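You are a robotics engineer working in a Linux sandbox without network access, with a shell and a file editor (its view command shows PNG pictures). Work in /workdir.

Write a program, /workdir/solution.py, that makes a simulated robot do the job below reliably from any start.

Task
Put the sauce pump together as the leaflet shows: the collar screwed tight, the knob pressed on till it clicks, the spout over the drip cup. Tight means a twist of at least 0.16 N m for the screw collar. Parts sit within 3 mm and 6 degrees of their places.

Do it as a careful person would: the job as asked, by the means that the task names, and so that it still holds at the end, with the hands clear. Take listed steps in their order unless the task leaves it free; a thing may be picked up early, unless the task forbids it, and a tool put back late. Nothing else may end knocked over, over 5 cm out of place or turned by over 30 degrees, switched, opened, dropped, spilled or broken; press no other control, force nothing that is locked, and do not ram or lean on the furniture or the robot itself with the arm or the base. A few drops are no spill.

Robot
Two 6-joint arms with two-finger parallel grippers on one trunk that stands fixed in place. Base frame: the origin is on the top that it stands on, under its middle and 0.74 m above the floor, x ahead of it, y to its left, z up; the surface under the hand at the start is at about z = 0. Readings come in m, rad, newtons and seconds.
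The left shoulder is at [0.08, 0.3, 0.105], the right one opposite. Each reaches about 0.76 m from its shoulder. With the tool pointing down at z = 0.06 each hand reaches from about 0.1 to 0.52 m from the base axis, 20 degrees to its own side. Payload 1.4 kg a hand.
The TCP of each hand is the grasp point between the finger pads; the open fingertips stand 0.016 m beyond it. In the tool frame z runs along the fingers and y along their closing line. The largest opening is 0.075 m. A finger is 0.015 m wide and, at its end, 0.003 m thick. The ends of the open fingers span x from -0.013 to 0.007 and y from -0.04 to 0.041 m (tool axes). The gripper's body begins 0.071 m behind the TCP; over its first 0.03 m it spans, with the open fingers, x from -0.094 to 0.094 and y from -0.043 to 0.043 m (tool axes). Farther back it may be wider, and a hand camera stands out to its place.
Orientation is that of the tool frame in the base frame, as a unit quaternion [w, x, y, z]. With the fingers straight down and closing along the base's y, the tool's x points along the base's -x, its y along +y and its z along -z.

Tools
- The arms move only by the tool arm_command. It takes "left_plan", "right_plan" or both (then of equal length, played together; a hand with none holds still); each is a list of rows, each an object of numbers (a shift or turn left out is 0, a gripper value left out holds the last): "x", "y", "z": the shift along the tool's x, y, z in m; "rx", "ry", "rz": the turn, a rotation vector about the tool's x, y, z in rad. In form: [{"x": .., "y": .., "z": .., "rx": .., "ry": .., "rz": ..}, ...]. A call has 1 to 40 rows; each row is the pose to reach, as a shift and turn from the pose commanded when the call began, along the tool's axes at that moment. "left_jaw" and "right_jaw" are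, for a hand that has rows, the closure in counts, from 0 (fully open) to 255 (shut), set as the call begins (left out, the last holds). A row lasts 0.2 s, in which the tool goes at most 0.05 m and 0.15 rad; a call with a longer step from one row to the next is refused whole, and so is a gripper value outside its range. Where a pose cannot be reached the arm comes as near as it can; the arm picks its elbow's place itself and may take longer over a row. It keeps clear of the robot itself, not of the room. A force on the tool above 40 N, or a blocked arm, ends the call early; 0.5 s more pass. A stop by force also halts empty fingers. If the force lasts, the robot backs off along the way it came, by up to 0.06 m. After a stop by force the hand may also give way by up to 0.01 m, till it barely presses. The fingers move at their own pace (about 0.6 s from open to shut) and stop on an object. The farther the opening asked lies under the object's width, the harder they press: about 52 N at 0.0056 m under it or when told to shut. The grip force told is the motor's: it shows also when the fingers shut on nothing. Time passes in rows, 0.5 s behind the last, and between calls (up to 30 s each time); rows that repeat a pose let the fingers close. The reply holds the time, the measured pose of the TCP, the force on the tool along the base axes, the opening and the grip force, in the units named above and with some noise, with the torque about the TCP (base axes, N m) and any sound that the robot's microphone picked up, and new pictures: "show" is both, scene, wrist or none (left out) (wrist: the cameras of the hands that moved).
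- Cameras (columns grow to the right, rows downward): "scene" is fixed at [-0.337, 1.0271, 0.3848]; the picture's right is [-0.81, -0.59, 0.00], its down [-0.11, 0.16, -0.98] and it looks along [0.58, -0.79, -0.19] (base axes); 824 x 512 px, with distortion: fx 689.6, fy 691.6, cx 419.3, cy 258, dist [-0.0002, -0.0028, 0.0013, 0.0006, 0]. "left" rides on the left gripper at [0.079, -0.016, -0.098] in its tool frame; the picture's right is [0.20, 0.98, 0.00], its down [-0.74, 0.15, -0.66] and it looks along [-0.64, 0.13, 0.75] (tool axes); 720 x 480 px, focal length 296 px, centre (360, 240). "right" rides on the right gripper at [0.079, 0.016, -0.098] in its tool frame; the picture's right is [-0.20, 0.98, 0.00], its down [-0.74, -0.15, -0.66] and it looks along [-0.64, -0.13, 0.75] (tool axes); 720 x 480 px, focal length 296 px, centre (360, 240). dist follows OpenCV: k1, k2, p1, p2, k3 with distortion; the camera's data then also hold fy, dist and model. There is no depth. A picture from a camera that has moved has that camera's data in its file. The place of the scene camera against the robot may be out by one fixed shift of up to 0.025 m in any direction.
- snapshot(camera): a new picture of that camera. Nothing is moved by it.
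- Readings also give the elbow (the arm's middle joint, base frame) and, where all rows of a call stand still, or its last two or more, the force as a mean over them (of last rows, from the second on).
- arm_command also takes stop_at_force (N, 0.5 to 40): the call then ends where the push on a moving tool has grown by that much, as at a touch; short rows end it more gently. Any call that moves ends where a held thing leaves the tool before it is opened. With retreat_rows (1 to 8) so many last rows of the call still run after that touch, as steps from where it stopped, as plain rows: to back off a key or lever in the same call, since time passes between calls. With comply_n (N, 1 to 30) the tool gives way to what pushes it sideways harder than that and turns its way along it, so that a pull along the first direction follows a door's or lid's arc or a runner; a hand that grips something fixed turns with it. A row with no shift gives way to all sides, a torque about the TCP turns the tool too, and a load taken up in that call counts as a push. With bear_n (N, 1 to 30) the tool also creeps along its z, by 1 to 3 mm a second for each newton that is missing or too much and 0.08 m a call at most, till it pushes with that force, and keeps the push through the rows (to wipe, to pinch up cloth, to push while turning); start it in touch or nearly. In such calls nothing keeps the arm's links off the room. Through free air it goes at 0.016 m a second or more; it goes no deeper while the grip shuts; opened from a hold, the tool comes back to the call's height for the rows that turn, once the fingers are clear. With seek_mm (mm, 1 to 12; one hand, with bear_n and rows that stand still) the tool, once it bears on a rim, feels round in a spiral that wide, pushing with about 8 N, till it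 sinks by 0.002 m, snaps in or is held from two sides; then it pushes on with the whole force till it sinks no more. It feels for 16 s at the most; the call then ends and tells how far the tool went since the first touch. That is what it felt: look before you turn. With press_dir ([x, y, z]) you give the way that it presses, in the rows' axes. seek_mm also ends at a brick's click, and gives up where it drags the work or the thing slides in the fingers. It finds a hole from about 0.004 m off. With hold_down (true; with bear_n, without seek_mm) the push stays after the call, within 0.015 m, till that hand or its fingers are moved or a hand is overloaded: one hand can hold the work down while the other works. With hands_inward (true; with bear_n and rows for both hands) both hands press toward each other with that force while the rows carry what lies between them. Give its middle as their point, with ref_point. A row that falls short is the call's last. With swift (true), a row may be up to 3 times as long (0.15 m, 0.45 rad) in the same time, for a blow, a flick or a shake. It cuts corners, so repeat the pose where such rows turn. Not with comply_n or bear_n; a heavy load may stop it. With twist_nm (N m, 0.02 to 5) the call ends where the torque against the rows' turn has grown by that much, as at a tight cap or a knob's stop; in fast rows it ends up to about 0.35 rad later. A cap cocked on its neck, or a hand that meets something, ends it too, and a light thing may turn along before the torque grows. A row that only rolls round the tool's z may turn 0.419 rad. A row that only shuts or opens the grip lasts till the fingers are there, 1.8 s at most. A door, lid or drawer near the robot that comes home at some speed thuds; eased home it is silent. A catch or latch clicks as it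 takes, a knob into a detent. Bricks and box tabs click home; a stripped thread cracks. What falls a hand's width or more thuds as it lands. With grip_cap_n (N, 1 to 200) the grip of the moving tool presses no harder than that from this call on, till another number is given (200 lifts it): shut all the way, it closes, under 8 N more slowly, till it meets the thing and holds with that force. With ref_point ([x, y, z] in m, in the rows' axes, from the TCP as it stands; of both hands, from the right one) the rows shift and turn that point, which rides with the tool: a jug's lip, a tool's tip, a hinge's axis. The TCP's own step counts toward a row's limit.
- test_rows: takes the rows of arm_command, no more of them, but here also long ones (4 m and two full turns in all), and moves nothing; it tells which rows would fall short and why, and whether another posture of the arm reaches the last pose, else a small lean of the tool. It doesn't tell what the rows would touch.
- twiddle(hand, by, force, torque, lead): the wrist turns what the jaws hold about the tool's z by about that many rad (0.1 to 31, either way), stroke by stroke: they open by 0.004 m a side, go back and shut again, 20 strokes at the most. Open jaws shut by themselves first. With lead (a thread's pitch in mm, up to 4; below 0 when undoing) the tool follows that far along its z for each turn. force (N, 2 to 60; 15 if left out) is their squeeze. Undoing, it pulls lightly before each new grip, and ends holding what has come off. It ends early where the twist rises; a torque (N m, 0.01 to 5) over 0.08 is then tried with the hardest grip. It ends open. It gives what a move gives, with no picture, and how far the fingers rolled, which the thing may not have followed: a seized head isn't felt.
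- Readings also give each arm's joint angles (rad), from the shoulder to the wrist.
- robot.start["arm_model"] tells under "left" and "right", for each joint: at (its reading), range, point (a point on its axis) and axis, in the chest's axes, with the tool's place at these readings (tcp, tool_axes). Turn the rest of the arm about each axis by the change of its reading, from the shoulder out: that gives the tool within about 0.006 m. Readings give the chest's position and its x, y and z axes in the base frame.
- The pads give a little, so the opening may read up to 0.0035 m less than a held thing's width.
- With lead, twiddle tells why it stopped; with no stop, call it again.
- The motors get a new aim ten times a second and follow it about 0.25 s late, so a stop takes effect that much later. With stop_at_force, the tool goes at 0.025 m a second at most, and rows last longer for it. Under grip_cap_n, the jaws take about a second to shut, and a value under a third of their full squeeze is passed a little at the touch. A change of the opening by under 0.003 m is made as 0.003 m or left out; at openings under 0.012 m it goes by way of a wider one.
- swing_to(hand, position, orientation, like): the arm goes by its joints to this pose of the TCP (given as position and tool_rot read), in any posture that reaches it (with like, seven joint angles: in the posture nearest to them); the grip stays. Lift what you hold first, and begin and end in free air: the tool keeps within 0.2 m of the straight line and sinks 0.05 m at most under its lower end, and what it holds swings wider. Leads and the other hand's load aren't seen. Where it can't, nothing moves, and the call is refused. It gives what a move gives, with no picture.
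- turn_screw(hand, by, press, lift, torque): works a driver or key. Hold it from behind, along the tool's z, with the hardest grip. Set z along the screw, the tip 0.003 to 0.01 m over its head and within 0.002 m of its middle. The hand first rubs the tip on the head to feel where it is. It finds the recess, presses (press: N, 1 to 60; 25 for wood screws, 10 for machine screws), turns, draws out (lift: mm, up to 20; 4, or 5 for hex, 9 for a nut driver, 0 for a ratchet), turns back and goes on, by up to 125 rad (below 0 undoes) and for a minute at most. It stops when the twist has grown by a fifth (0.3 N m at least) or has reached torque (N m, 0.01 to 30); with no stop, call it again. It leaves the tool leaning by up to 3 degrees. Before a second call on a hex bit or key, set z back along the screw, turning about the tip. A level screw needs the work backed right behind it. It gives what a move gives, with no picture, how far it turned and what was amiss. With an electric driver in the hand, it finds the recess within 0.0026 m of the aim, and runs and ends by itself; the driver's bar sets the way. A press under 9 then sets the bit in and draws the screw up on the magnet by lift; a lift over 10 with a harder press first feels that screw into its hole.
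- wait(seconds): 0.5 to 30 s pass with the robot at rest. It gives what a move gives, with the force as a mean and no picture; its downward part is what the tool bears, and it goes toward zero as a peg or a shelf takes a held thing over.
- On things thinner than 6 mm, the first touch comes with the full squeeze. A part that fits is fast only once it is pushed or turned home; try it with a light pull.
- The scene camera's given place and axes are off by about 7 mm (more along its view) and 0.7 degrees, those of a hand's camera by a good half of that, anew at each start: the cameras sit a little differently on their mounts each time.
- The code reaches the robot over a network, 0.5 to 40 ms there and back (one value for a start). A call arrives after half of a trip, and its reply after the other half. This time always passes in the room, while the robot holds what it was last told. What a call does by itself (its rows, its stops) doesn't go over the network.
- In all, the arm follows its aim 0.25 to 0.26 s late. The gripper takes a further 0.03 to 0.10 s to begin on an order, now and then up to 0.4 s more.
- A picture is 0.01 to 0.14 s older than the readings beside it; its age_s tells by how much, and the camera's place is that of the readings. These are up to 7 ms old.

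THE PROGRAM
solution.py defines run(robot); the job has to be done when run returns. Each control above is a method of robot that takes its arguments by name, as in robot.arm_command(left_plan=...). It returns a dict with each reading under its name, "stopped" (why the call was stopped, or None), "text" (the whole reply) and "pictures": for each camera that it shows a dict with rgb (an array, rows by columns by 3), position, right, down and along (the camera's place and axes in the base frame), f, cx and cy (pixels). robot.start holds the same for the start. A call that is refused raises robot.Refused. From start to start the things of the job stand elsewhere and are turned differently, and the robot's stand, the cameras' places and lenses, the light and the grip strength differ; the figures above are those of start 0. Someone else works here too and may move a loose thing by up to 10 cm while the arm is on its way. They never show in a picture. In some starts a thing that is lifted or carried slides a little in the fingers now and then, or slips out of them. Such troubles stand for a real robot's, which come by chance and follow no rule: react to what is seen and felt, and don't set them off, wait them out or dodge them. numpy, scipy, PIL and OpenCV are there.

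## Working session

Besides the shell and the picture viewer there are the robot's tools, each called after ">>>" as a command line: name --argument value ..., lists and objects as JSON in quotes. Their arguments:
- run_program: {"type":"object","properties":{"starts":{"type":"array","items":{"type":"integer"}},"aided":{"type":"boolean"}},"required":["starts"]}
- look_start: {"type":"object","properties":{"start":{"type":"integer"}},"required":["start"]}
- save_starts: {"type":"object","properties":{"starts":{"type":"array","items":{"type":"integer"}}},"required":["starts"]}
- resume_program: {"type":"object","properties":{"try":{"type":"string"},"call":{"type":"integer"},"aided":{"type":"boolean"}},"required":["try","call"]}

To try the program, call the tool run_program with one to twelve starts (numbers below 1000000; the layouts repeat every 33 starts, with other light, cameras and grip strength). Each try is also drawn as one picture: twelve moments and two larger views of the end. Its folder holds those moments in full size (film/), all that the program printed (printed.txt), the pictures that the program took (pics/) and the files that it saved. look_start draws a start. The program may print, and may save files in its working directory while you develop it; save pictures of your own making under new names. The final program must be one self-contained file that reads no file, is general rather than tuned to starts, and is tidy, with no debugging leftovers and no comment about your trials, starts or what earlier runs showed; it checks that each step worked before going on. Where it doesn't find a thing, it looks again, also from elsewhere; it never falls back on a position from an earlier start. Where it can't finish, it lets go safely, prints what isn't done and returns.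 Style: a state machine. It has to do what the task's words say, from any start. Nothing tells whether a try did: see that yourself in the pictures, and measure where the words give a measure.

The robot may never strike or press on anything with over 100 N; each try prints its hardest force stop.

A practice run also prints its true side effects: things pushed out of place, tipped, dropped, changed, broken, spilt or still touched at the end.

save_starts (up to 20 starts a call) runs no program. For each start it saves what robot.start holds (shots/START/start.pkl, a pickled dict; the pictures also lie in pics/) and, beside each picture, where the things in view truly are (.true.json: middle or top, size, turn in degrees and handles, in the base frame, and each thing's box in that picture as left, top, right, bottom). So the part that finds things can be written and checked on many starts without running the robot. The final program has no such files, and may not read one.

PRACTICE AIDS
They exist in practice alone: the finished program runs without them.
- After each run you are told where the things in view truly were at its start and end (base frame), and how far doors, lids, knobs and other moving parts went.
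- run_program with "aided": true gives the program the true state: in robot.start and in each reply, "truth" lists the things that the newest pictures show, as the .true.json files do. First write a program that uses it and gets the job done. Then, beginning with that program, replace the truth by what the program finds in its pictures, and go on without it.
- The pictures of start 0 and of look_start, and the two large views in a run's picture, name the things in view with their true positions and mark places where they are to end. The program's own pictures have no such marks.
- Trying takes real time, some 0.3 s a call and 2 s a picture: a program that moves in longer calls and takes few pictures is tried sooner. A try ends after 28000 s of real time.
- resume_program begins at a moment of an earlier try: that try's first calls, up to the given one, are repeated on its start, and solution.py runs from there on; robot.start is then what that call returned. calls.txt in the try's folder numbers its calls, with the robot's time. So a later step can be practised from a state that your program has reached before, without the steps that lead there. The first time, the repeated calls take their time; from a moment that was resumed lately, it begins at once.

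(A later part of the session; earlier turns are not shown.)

```bash
cd /workdir; wc -l dev/src/*; ls dev
```

```text
   171 dev/src/a_geometry.py
   118 dev/src/b_shape.py
   215 dev/src/c_models.py
   122 dev/src/d_picture.py
   378 dev/src/e_belief.py
   299 dev/src/f_search.py
   137 dev/src/g_driver.py
   163 dev/src/h_room.py
   303 dev/src/i_planner.py
   261 dev/src/j_hands.py
   439 dev/src/k_job.py
  2606 total
__pycache__
ba0.py
base0.py
cal10.pkl
cal2.py
cal_008_start0.pkl
cal_008_start10.pkl
cal_008_start3.pkl
cams10.pkl
devrun.py
dims.py
ed.py
expl.py
fba.pkl
fba.py
fing.py
fit2_a.pkl
fit2_b.pkl
hand0.py
hand1.py
hooks.py
kin0.py
kin1.py
lag.py
lag2.py
lag3.py
lag4.py
layouts.pkl
loc.pkl
loc.py
logs.py
mba.py
mba1.pkl
mba2.pkl
mba2.py
mba3.pkl
mba3.py
mba4.pkl
mba4.py
mk.py
old_sol.py
pics.py
refit.py
rep.py
replay.py
resume.txt
rough.pkl
rough.py
seg.sh
selfc.py
show.py
sol.py
src
src_019
src_019b
src_020
surv.py
t1.py
t2.py
t_bias.py
t_cal.py
t_col.py
t_cover.py
t_cover2.py
t_fall.py
t_fit.py
t_fit2.py
t_gate.py
t_plan.py
t_rival.py
t_route.py
t_search.py
t_self.py
t_slide.py
t_spr.py
t_why.py
t_why2.py
th10.pkl
touch.py
x.py
```

```bash
cd /workdir/dev; cat src/a_geometry.py src/b_shape.py src/c_models.py
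```

```text
import contextlib
import functools
import itertools

import cv2
import numpy as np
from scipy.spatial import ConvexHull
from scipy.spatial.transform import Rotation

# ---------------------------------------------------------------------------
# Geometry. Poses are 4x4 matrices; a twist is (shift, turn about the origin).
# ---------------------------------------------------------------------------

MM = 0.001
DEG = np.pi / 180
EX, EY, EZ = np.eye(3)


def unit(v):
    return v / (np.linalg.norm(v, axis=-1, keepdims=True) + 1e-12)


def skew(v):
    return np.array([[0, -v[2], v[1]], [v[2], 0, -v[0]], [-v[1], v[0], 0]])


def turn(vector):
    """The rotation matrix of a rotation vector."""
    return cv2.Rodrigues(np.asarray(vector, float))[0]


def turn_vector(matrix):
    return Rotation.from_matrix(matrix).as_rotvec()


def about(axis, angle):
    """Rotation matrices about one axis by an angle or an array of angles."""
    k = skew(axis)
    angle = np.asarray(angle, float)[..., None, None]
    return np.eye(3) + np.sin(angle) * k + (1 - np.cos(angle)) * (k @ k)


def pose(place=(0, 0, 0), rotation=np.eye(3)):
    place = np.asarray(place, float)
    matrix = np.zeros(np.broadcast_shapes(place.shape[:-1], rotation.shape[:-2]) + (4, 4))
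    matrix[..., :3, :3], matrix[..., :3, 3], matrix[..., 3, 3] = rotation, place, 1
    return matrix


def inverse(matrix):
    back = np.swapaxes(matrix[..., :3, :3], -1, -2)
    return pose(-(back @ matrix[..., :3, 3:])[..., 0], back)


def moved(matrix, points):
    """Points (n, 3) carried by one pose or by a stack of poses."""
    return points @ np.swapaxes(matrix[..., :3, :3], -1, -2) + matrix[..., None, :3, 3]


def shifted(matrix, shift):
    return pose(shift) @ matrix


def upright(x, y, z=0.0, yaw=0.0):
    return pose((x, y, z), about(EZ, yaw))


def yaw_of(matrix):
    return np.arctan2(matrix[1, 0], matrix[0, 0])


def wrapped(angle, period=2 * np.pi):
    return (angle + period / 2) % period - period / 2


def nudged(matrix, step):
    """A pose after a small step (shift, turn) along its own axes."""
    return matrix @ pose(step[:3], turn(step[3:]))


def step_between(a, b):
    relative = inverse(a) @ b
    return np.r_[relative[:3, 3], turn_vector(relative[:3, :3])]


def adjoint(matrix):
    """Maps a step along a pose's own axes to a twist in the outer frame."""
    rotation = matrix[:3, :3]
    return np.block([[rotation, skew(matrix[:3, 3]) @ rotation], [np.zeros((3, 3)), rotation]])


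def between(a, b, count):
    """Poses on the straight way from a to b, without a."""
    part = np.arange(1, count + 1)[:, None] / count
    turns = Rotation.from_rotvec(part * step_between(a, b)[3:]).as_matrix()
    return pose(a[:3, 3] + part * (b[:3, 3] - a[:3, 3]), a[:3, :3] @ turns)


# ---------------------------------------------------------------------------
# Kinematics of the two arms, which mirror each other.
# ---------------------------------------------------------------------------

SIDES = {"left": 1, "right": -1}
JOINT_LOW = np.array([-2.583, -1.536, 0.035, -1.536, 0.035, -2.059])
JOINT_HIGH = np.array([3.019, 2.059, 3.054, 1.536, 3.107, 2.059])
JOINT_SQUARE = np.array([0, 0, np.pi / 2, 0, np.pi / 2, 0])
TOOL_DOWN = np.diag([-1.0, 1.0, -1.0])


def tool_rotation(heading, tilt):
    """The tool pointing down, leant by tilt toward heading, with level fingers."""
    return about(EZ, heading) @ about(EY, -np.asarray(tilt)) @ TOOL_DOWN


class Chain:
    """One arm, described in the posture with the upper arm up and the rest level."""

    def __init__(self, side):
        self.sign = s = SIDES[side]
        self.root = np.array([0.06, 0.3 * s, 0.105])
        self.points = self.root + np.array([[0, 0, 0], [0.02, 0, 0], [0.02, 0, 0.264], [0.265, 0, 0.324],
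                                            [0.339, 0, 0.324], [0.339, 0, 0.324]])
        self.axes = np.array([-s * EZ, EY, EY, EY, s * EZ, -s * EX])
        self.tool = pose(self.root + [0.5053, 0, 0.28], about(EY, np.pi / 2))

    def links(self, q):
        """How each link has moved from the square posture, for joint angles (..., 6)."""
        links, total = [], np.eye(4)
        for i, (point, axis) in enumerate(zip(self.points, self.axes)):
            rotation = about(axis, q[..., i] - JOINT_SQUARE[i])
            total = total @ pose(point - rotation @ point, rotation)
            links.append(total)
        return links

    def forward(self, q):
        return self.links(q)[-1] @ self.tool

    def twists(self, q):
        """The twist that each joint gives the tool, as columns."""
        columns = []
        for link, point, axis in zip(self.links(q), self.points, self.axes):
            way = link[:3, :3] @ axis
            columns.append(np.r_[skew(link[:3, :3] @ point + link[:3, 3]) @ way, way])
        return np.array(columns).T

    def joints(self, tool):
        """Joint angles for tool poses (..., 4, 4); not-a-number beyond the arm's length."""
        rotation = tool[..., :3, :3]
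        wrist = tool[..., :3, 3] - 0.044 * rotation[..., 0] - 0.1663 * rotation[..., 2] - self.root
        swing = np.arctan2(wrist[..., 1], wrist[..., 0])
        local = about(EZ, -swing) @ rotation
        yaw = np.arcsin(np.clip(local[..., 1, 2], -1, 1))
        pitch = wrapped(np.arctan2(-local[..., 2, 2], local[..., 0, 2]) - np.pi / 2) + np.pi / 2
        rest = about(EZ, -yaw) @ about(EY, -pitch) @ local
        roll = np.arctan2(rest[..., 2, 1], rest[..., 1, 1])
        out = np.hypot(wrist[..., 0], wrist[..., 1]) - 0.02 - 0.074 * np.cos(pitch)
        up = wrist[..., 2] + 0.074 * np.sin(pitch)
        upper, fore = 0.264, np.hypot(0.245, 0.06)
        cosine = (out ** 2 + up ** 2 - upper ** 2 - fore ** 2) / (2 * upper * fore)
        bend = np.arccos(np.where(np.abs(cosine) <= 1, cosine, np.nan))
        shoulder = np.arctan2(out, up) - np.arctan2(fore * np.sin(bend), upper + fore * np.cos(bend))
        elbow = bend + np.arctan2(0.06, 0.245)
        return np.stack([-self.sign * swing, shoulder, elbow, pitch - shoulder - elbow + np.pi / 2,
                         np.pi / 2 + self.sign * yaw, -self.sign * roll], -1)


def joint_room(q):
    """How far the joint that is nearest to its end is from it; below zero if out of reach."""
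    return np.nan_to_num(np.minimum(q - JOINT_LOW, JOINT_HIGH - q).min(-1), nan=-1.0)




# ---------------------------------------------------------------------------
# Shapes: convex solids (for hiding and for clearance) and edges (for fitting).
# ---------------------------------------------------------------------------

class Shape:
    """A rigid body. It is drawn in millimetres and answers in metres."""

    def __init__(self):
        self._solids, self._edges, self.hulls = [], [], []

    def solid(self, corners, sign=1):
        """The convex hull of some corners; with sign -1 it is a hole in the other solids."""
        corners = np.asarray(corners, float) * MM
        hull = ConvexHull(corners)
        self._solids.append((hull.equations[np.unique(hull.equations.round(6) + 0.0, axis=0, return_index=True)[1]], sign))
        self.hulls.append(corners[hull.vertices])

    def edge(self, points, tangents, radius=0.0, slack=0.6, facing=np.zeros(3)):
        """Edge points. With a radius they are the axis of a rod, whose two outlines are the edges.

        With facing, only that quarter of the rod is there: it is a rounded edge.
        """
        for signed in ((radius, -radius) if radius else (0.0,)):
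            extra = np.tile([signed * MM, slack * MM, len(self._edges)], (len(points), 1))
            self._edges.append(np.c_[np.asarray(points) * MM, unit(np.asarray(tangents, float)),
                                     np.broadcast_to(unit(facing), (len(points), 3)), extra])

    def line(self, a, b, radius=0.0, trim=1.0, slack=0.6, facing=np.zeros(3)):
        a, b = np.array(a, float), np.array(b, float)
        length = np.linalg.norm(b - a)
        count = int(length / 1.5 + 0.37)
        if count:
            part = (trim + (np.arange(count) + 0.5) / count * (length - 2 * trim)) / length
            self.edge(a + part[:, None] * (b - a), np.tile(b - a, (count, 1)), radius, slack, facing)

    def loop(self, width, length, z, x=0.0, y=0.0, corner=0.0, blunt=0.0, up=1, sign=1, slack=0.6):
        """A level edge round a rectangle with round corners. It may be blunt, and then faces up or down."""
        middle, half = np.array([x, y, z - up * blunt]), np.array([width / 2 - corner, length / 2 - corner, 0])
        reach = corner - sign * blunt
        count = int(reach * 1.05 + 0.37)
        for quarter in range(4):
            out, on = about(EZ, quarter * np.pi / 2)[:, :2].T
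            self.line(middle + half * (out - on) + reach * out, middle + half * (out + on) + reach * out, blunt,
                      0.0 if corner else 1.0, slack, (sign * out + up * EZ) * blunt)
            if count > 0:
                ways = about(EZ, (np.arange(count) + 0.5) / count * np.pi / 2) @ out
                self.edge(middle + half * (out + on) + reach * ways, np.cross(EZ, ways), blunt, slack,
                          (sign * ways + up * EZ) * blunt)

    def box(self, width, length, low, high, x=0.0, y=0.0, sign=1, corner=0.0, blunt=(0.0, 0.0), edges="low high side"):
        """An upright box or, with sign -1, a hole. Its upright edges and its two ends may be rounded."""
        half, corners = np.array([width / 2 - corner, length / 2 - corner, 0]), []
        ways = about(EZ, np.arange(16) * np.pi / 8)[:, :, 0]
        for name, z, up, round_off in (("low", low, -1, blunt[0]), ("high", high, 1, blunt[1])):
            rims = [corner * ways + (z - up * round_off) * EZ, (corner - round_off) * ways + z * EZ] if sign > 0 else [
                1.02 * corner * ways + z * EZ]
            corners += [rim + half * (i, j, 0) + (x, y, 0) for rim in rims for i in (-1, 1) for j in (-1, 1)]
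            if name in edges:
                self.loop(width, length, z, x, y, corner, round_off, up, sign, 0.6 + round_off * (sign < 0))
        self.solid(np.concatenate(corners), sign)
        ways = np.array([(i, j, 0) for i in (-1, 1) for j in (-1, 1)] if half.any() else [(0, 0, 0)])
        for way in ways if "side" in edges else ():
            foot = half * way + (x, y, 0)
            self.line(foot + (low + blunt[0]) * EZ, foot + (high - blunt[1]) * EZ, corner, 0.5, facing=way * corner)

    def cylinder(self, radius, low, high, x=0.0, y=0.0, **options):
        self.box(2 * radius, 2 * radius, low, high, x, y, corner=radius, **options)

    def pipe(self, path, radius):
        """A round pipe along a path in the plane x = 0."""
        path = np.array(path, float)
        angle = np.arange(8) * np.pi / 4
        for a, b in zip(path, path[1:]):
            ring = 0.95 * radius * (np.outer(np.cos(angle), EX) + np.outer(np.sin(angle), np.cross(unit(b - a), EX)))
            self.solid(np.r_[a + ring, b + ring])
            self.line(a, b, radius=radius, trim=0.0, slack=1.5)

    def done(self):
        self.planes = np.concatenate([planes for planes, _ in self._solids])
        self.firsts = np.cumsum([0] + [len(planes) for planes, _ in self._solids[:-1]])
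        self.signs = np.array([sign for _, sign in self._solids])
        table = np.concatenate(self._edges) if self._edges else np.zeros((0, 12))
        self.points, self.tangents, self.facings = table[:, :3], table[:, 3:6], table[:, 6:9]
        self.radii, self.slacks, self.runs = table[:, 9:].T
        corners = np.concatenate(self.hulls)
        self.low, self.high = corners.min(0), corners.max(0)
        self.middle = (self.low + self.high) / 2
        self.reach = np.linalg.norm(corners - self.middle, axis=1).max()
        return self

    def outline(self, eye):
        """The edge points as seen from eye, in the shape's frame, and which of them are there."""
        sight, radii = eye - self.points, self.radii[:, None]
        sight -= (sight * self.tangents).sum(1, keepdims=True) * self.tangents
        distance = np.linalg.norm(sight, axis=1, keepdims=True) + 1e-9
        lean = np.clip(np.abs(radii) / distance, 0, 1)
        aside = np.cross(self.tangents, sight / distance) * np.sqrt(1 - lean ** 2)
        normals = np.sign(radii) * aside + lean * sight / distance
        return self.points + np.abs(radii) * normals, ((normals - 0.707 * self.facings) * self.facings).sum(1) >= 0

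    def material(self, points, eye):
        """How much material lies between each point and the eye."""
        way = eye - points
        rate = way @ self.planes[:, :3].T
        rate[rate == 0] = 1e-12
        cross = -(points @ self.planes[:, :3].T + self.planes[:, 3]) / rate
        enter = np.maximum.reduceat(np.where(rate < 0, cross, 0), self.firsts, axis=1).clip(0, 1)
        leave = np.minimum.reduceat(np.where(rate > 0, cross, 1), self.firsts, axis=1).clip(0, 1)
        return np.maximum(leave - enter, 0) @ self.signs * np.linalg.norm(way, axis=1)

    def distance(self, points):
        """A lower bound of each point's distance from the shape, its holes taken as filled."""
        each = np.maximum.reduceat(points @ self.planes[:, :3].T + self.planes[:, 3], self.firsts, axis=1)
        return each[:, self.signs > 0].min(1)


# ---------------------------------------------------------------------------
# The things of the job. Each stands on z = 0; +y is the pump's back.
# ---------------------------------------------------------------------------

def base_shape():
    shape = Shape()
    shape.box(110, 210, 0, 12)
    for length, y, top, bevel in ((122, 30, 37, 3.5), (52, -66.7, 18.2, 3)):
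        shape.box(68, length + 8, 12, top, y=y)
        shape.box(62, length + 2, 12, top, y=y, sign=-1, edges="")
        shape.loop(64, length + 4, top, y=y)
        shape.loop(60, length, top - bevel, y=y, slack=2.5)
    shape.loop(60, 122, 12, y=30)
    return shape.done()


def cup_shape():
    shape = Shape()
    shape.box(58, 49.6, 0, 19.6, corner=5.5, blunt=(2.7, 0.8))
    shape.box(54.2, 45.8, 3, 19.6, sign=-1, corner=3.2, blunt=(0, 0.8), edges="high")
    return shape.done()


def jar_shape():
    shape = Shape()
    shape.box(58, 119.8, 0, 100, corner=4.2, blunt=(1, 0.8))
    shape.box(53, 114.8, 3, 100, sign=-1, corner=2.6, edges="high")
    return shape.done()


def lid_shape():
    shape = Shape()
    shape.box(58, 120, 8, 14)
    shape.box(49.7, 111.5, 0, 8, edges="low side")
    shape.box(34.8, 34.8, 0, 14, y=22, sign=-1, edges="low high")
    shape.box(17.7, 17.7, 0, 14, y=-34, sign=-1, edges="low high")
    return shape.done()


def barrel_shape():
    shape = Shape()
    shape.cylinder(15.6, 0, 76, blunt=(1, 0), edges="low side")
    shape.box(33, 33, 76, 86, edges="low side")
    shape.cylinder(24, 86, 92)
    shape.cylinder(15.5, 92, 104)
    shape.cylinder(12.3, 3, 104, sign=-1, edges="high")
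    return shape.done()


def ball_shape():
    shape, k = Shape(), np.arange(30)
    z = (k + 0.5) / 30
    ways = np.c_[np.sqrt(1 - z * z) * np.cos(2.4 * k), np.sqrt(1 - z * z) * np.sin(2.4 * k), z]
    shape.solid(np.r_[ways, -ways] * 7.6 + 8 * EZ)
    shape.edge(np.tile(8 * EZ, (30, 1)), ways, 7.75)
    return shape.done()


def spring_shape():
    shape = Shape()
    shape.cylinder(11.3, 0.7, 61.3)
    shape.cylinder(9.3, 0.7, 61.3, sign=-1, edges="low high")
    return shape.done()


def plunger_shape():
    shape = Shape()
    shape.cylinder(11.85, 0, 13.2, blunt=(1, 0))
    shape.cylinder(5, 13.2, 82.7, edges="low side")
    shape.cylinder(3.45, 82.7, 85, edges="high")
    return shape.done()


def bush_shape(radius, height, bore):
    shape = Shape()
    shape.cylinder(radius, 0, height)
    shape.cylinder(bore, 0, height, sign=-1, edges="high")
    return shape.done()


def knob_shape():
    shape = Shape()
    shape.cylinder(11.9, 0, 14, edges="low side")
    shape.cylinder(19.8, 14, 27, blunt=(2.3, 6.3))
    return shape.done()


def spout_shape():
    shape, bend = Shape(), np.linspace(0, np.pi / 2, 4)
    shape.cylinder(6, 0, 76, edges="low side")
    shape.box(16, 16, 76, 86, edges="low side")
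    shape.box(26, 26, 86, 91.6)
    over = [(0, 13 * np.cos(a) - 13, 119.3 + 13 * np.sin(a)) for a in bend]
    down = [(0, -51.5 - 13 * np.sin(a), 119.3 + 13 * np.cos(a)) for a in bend]
    shape.pipe([(0, 0, 91.6)] + over + down + [(0, -64.5, 111.5)], 6)
    shape.loop(12, 12, 111.5, y=-64.5, corner=6)
    return shape.done()


def holder_shape():
    shape = Shape()
    shape.box(200, 70, 0, 6.5)
    shape.cylinder(10.6, 6.5, 58, 75.4, 10.2)
    shape.cylinder(6.6, 6.5, 25.4)
    shape.cylinder(6.6, 6.5, 14.6, -70)
    return shape.done()


def mouth_shape():
    shape = Shape()
    shape.cylinder(10, 103, 104, edges="")
    return shape.done()


def leaflet_shape():
    def on_board(across, up):
        return across, -97 + up / 2, up * np.sqrt(0.75)

    shape = Shape()
    board = [on_board(across, up) for across in (-210, 210) for up in (0, 306)]
    shape.solid(board + [(-210, 97, 0), (210, 97, 0)])
    for up in (2, 100, 190, 280, 306):
        shape.line(on_board(-210, up), on_board(210, up), slack=5)
    for across in (-210, -121, 40, 210):
        shape.line(on_board(across, 10), on_board(across, 280), slack=5)
    return shape.done()


def trunk_shape():
    """The trunk and the plates under the two arms."""
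    shape = Shape()
    shape.cylinder(50, 0, 45, edges="")
    shape.cylinder(36, 45, 130, edges="")
    shape.pipe([(0, 0, 100), (-130, 0, 520)], 22)
    for y in (-300, 300):
        shape.solid(list(itertools.product((25, 95), (y - 101, y + 101), (0, 6))))
    return shape.done()


def finger_shape(sign):
    """One finger, with its pad in the plane y = 0 of the tool frame."""
    shape = Shape()
    waist = [(9, 0, -40), (-57, 0, -40), (9, 17, -40), (-57, 20, -40)]
    tip = [(x, y, 13.5) for x in (-6, 7) for y in (0, 3)]
    root = [(x, y, z) for x in (-94, 9) for y in (0, 25) for z in (-53, -63)]
    for corners in (tip + waist, waist + root):
        shape.solid(np.array(corners) * [1, sign, 1])
    return shape.done()


def palm_shape(sign):
    """The rail behind the fingers, and the outlines that the wide open fingers show to the camera."""
    shape = Shape()
    shape.solid(list(itertools.product((-96, 11), (-62, 62), (-61, -90))))
    for path in ([(-4.4, -37.4, 11.5), (-8.7, -37.4, 6.8), (-15.3, -37.5, -0.8), (-42.4, -37.9, -41.4)],
                 [(8.5, -39.8, 10), (9.5, -43.4, -15.4), (11, -56.5, -50.3)],
                 [(-6.3, 37.6, 12.1), (-10.6, 37.5, 7.4), (-17.2, 37.4, -0.2), (-44.4, 37.1, -40.7)],
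                 [(6.4, 40.8, 10.7), (7.2, 44.8, -14.6), (8, 58.6, -49.3)]):
        path = np.array(path) * [1, sign, 1]
        for a, b in zip(path, path[1:]):
            shape.line(a, b, trim=1.5, slack=500)
    return shape.done()


FINGERS = {sign: finger_shape(sign) for sign in (-1, 1)}
MOUTH = mouth_shape()
STANDING = np.eye(4)
SIDE = (0.1, 1, 0)


def resting(shape, down):
    """How a shape rests on that face of its hull which looks most nearly in some direction."""
    faces = ConvexHull(np.concatenate(shape.hulls)).equations
    face = faces[np.argmax(faces[:, :3] @ unit(np.array(down)))]
    rotation = turn(unit(np.cross(EZ, face[:3])) * np.arccos(-face[2]))
    return pose(np.r_[-(rotation @ shape.middle)[:2], -face[3]], rotation)


class Kind:
    """What is known of a thing beforehand.

    colour: its colour class. core: points of it that show this colour from all sides (mm).
    period: the turn about z after which it is the same again, 0 for a round thing.
    falls: its sides on which it may lie after a fall. decks: its own flat tops (width, length, y, z).
    roughness: how far off a fit of its shape may be (mm).
    """

    def __init__(self, shape, colour, core, period, falls=(), decks=(), roughness=0.1):
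        self.shape, self.colour, self.core = shape, colour, np.array(core, float) * MM
        self.period, self.decks, self.roughness = period * DEG, np.array(decks, float) * MM, roughness
        self.rests = [STANDING] + [resting(shape, down) for down in falls]


KINDS = {
    "holder": Kind(holder_shape(), "teal", [(x, y, 6) for x in (-85, -35, 35, 90) for y in (-22, 22)], 360,
                   decks=[(200, 70, 0, 8)]),
    "lid": Kind(lid_shape(), "black", [(x, y, 12) for x in (-22, 22) for y in (-48, 0, 48)], 360,
                decks=[(58, 120, 0, 14)]),
    "base": Kind(base_shape(), "grey", [(0, y, 12) for y in (-70, 0, 70)], 360, decks=[(110, 210, 0, 12)]),
    "leaflet": Kind(leaflet_shape(), "printed", [(x, z * 0.577 - 97, z) for x in range(-175, 180, 25) for z in (45, 125)],
                    360, roughness=5.0),
    "knob": Kind(knob_shape(), "red", [(12, 0, 22), (-12, 0, 22), (0, 12, 22), (0, -12, 22)], 0, [(0.1, 1, -0.5)]),
    "ring": Kind(bush_shape(12.9, 13.5, 6.2), "yellow", [(8, 0, 9), (-8, 0, 9), (0, 8, 9), (0, -8, 9)], 0, [SIDE]),
    "ball": Kind(ball_shape(), "red", [(0, 0, 8)], 0),
    "cup": Kind(cup_shape(), "black", [(x, y, 10) for x in (-19, 19) for y in (-15, 15)], 180),
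    "collar": Kind(bush_shape(21, 17.4, 6.2), "black", [(12, 0, 12), (-12, 0, 12), (0, 12, 12), (0, -12, 12)], 0, [SIDE]),
    "jar": Kind(jar_shape(), "pale", [(0, y, 50) for y in (-40, 0, 40)], 180),
    "spout": Kind(spout_shape(), "grey", [(0, 0, 88), (0, -32, 132)], 360, [(1, -0.07, -0.08), (-1, -0.07, -0.08)]),
    "barrel": Kind(barrel_shape(), "grey", [(0, 0, 20), (0, 0, 60)], 90, [(0.1, 1, -0.1)]),
    "plunger": Kind(plunger_shape(), "grey", [(0, 0, 7), (0, 0, 40), (0, 0, 70)], 0, [(0.1, 1, 0.1)]),
    "spring": Kind(spring_shape(), "wiry", [(0, 0, z) for z in (8, 23, 39, 54)], 0, [SIDE], roughness=0.4),
}
SOCKET = np.array([75.4, 10.2, 8]) * MM
```

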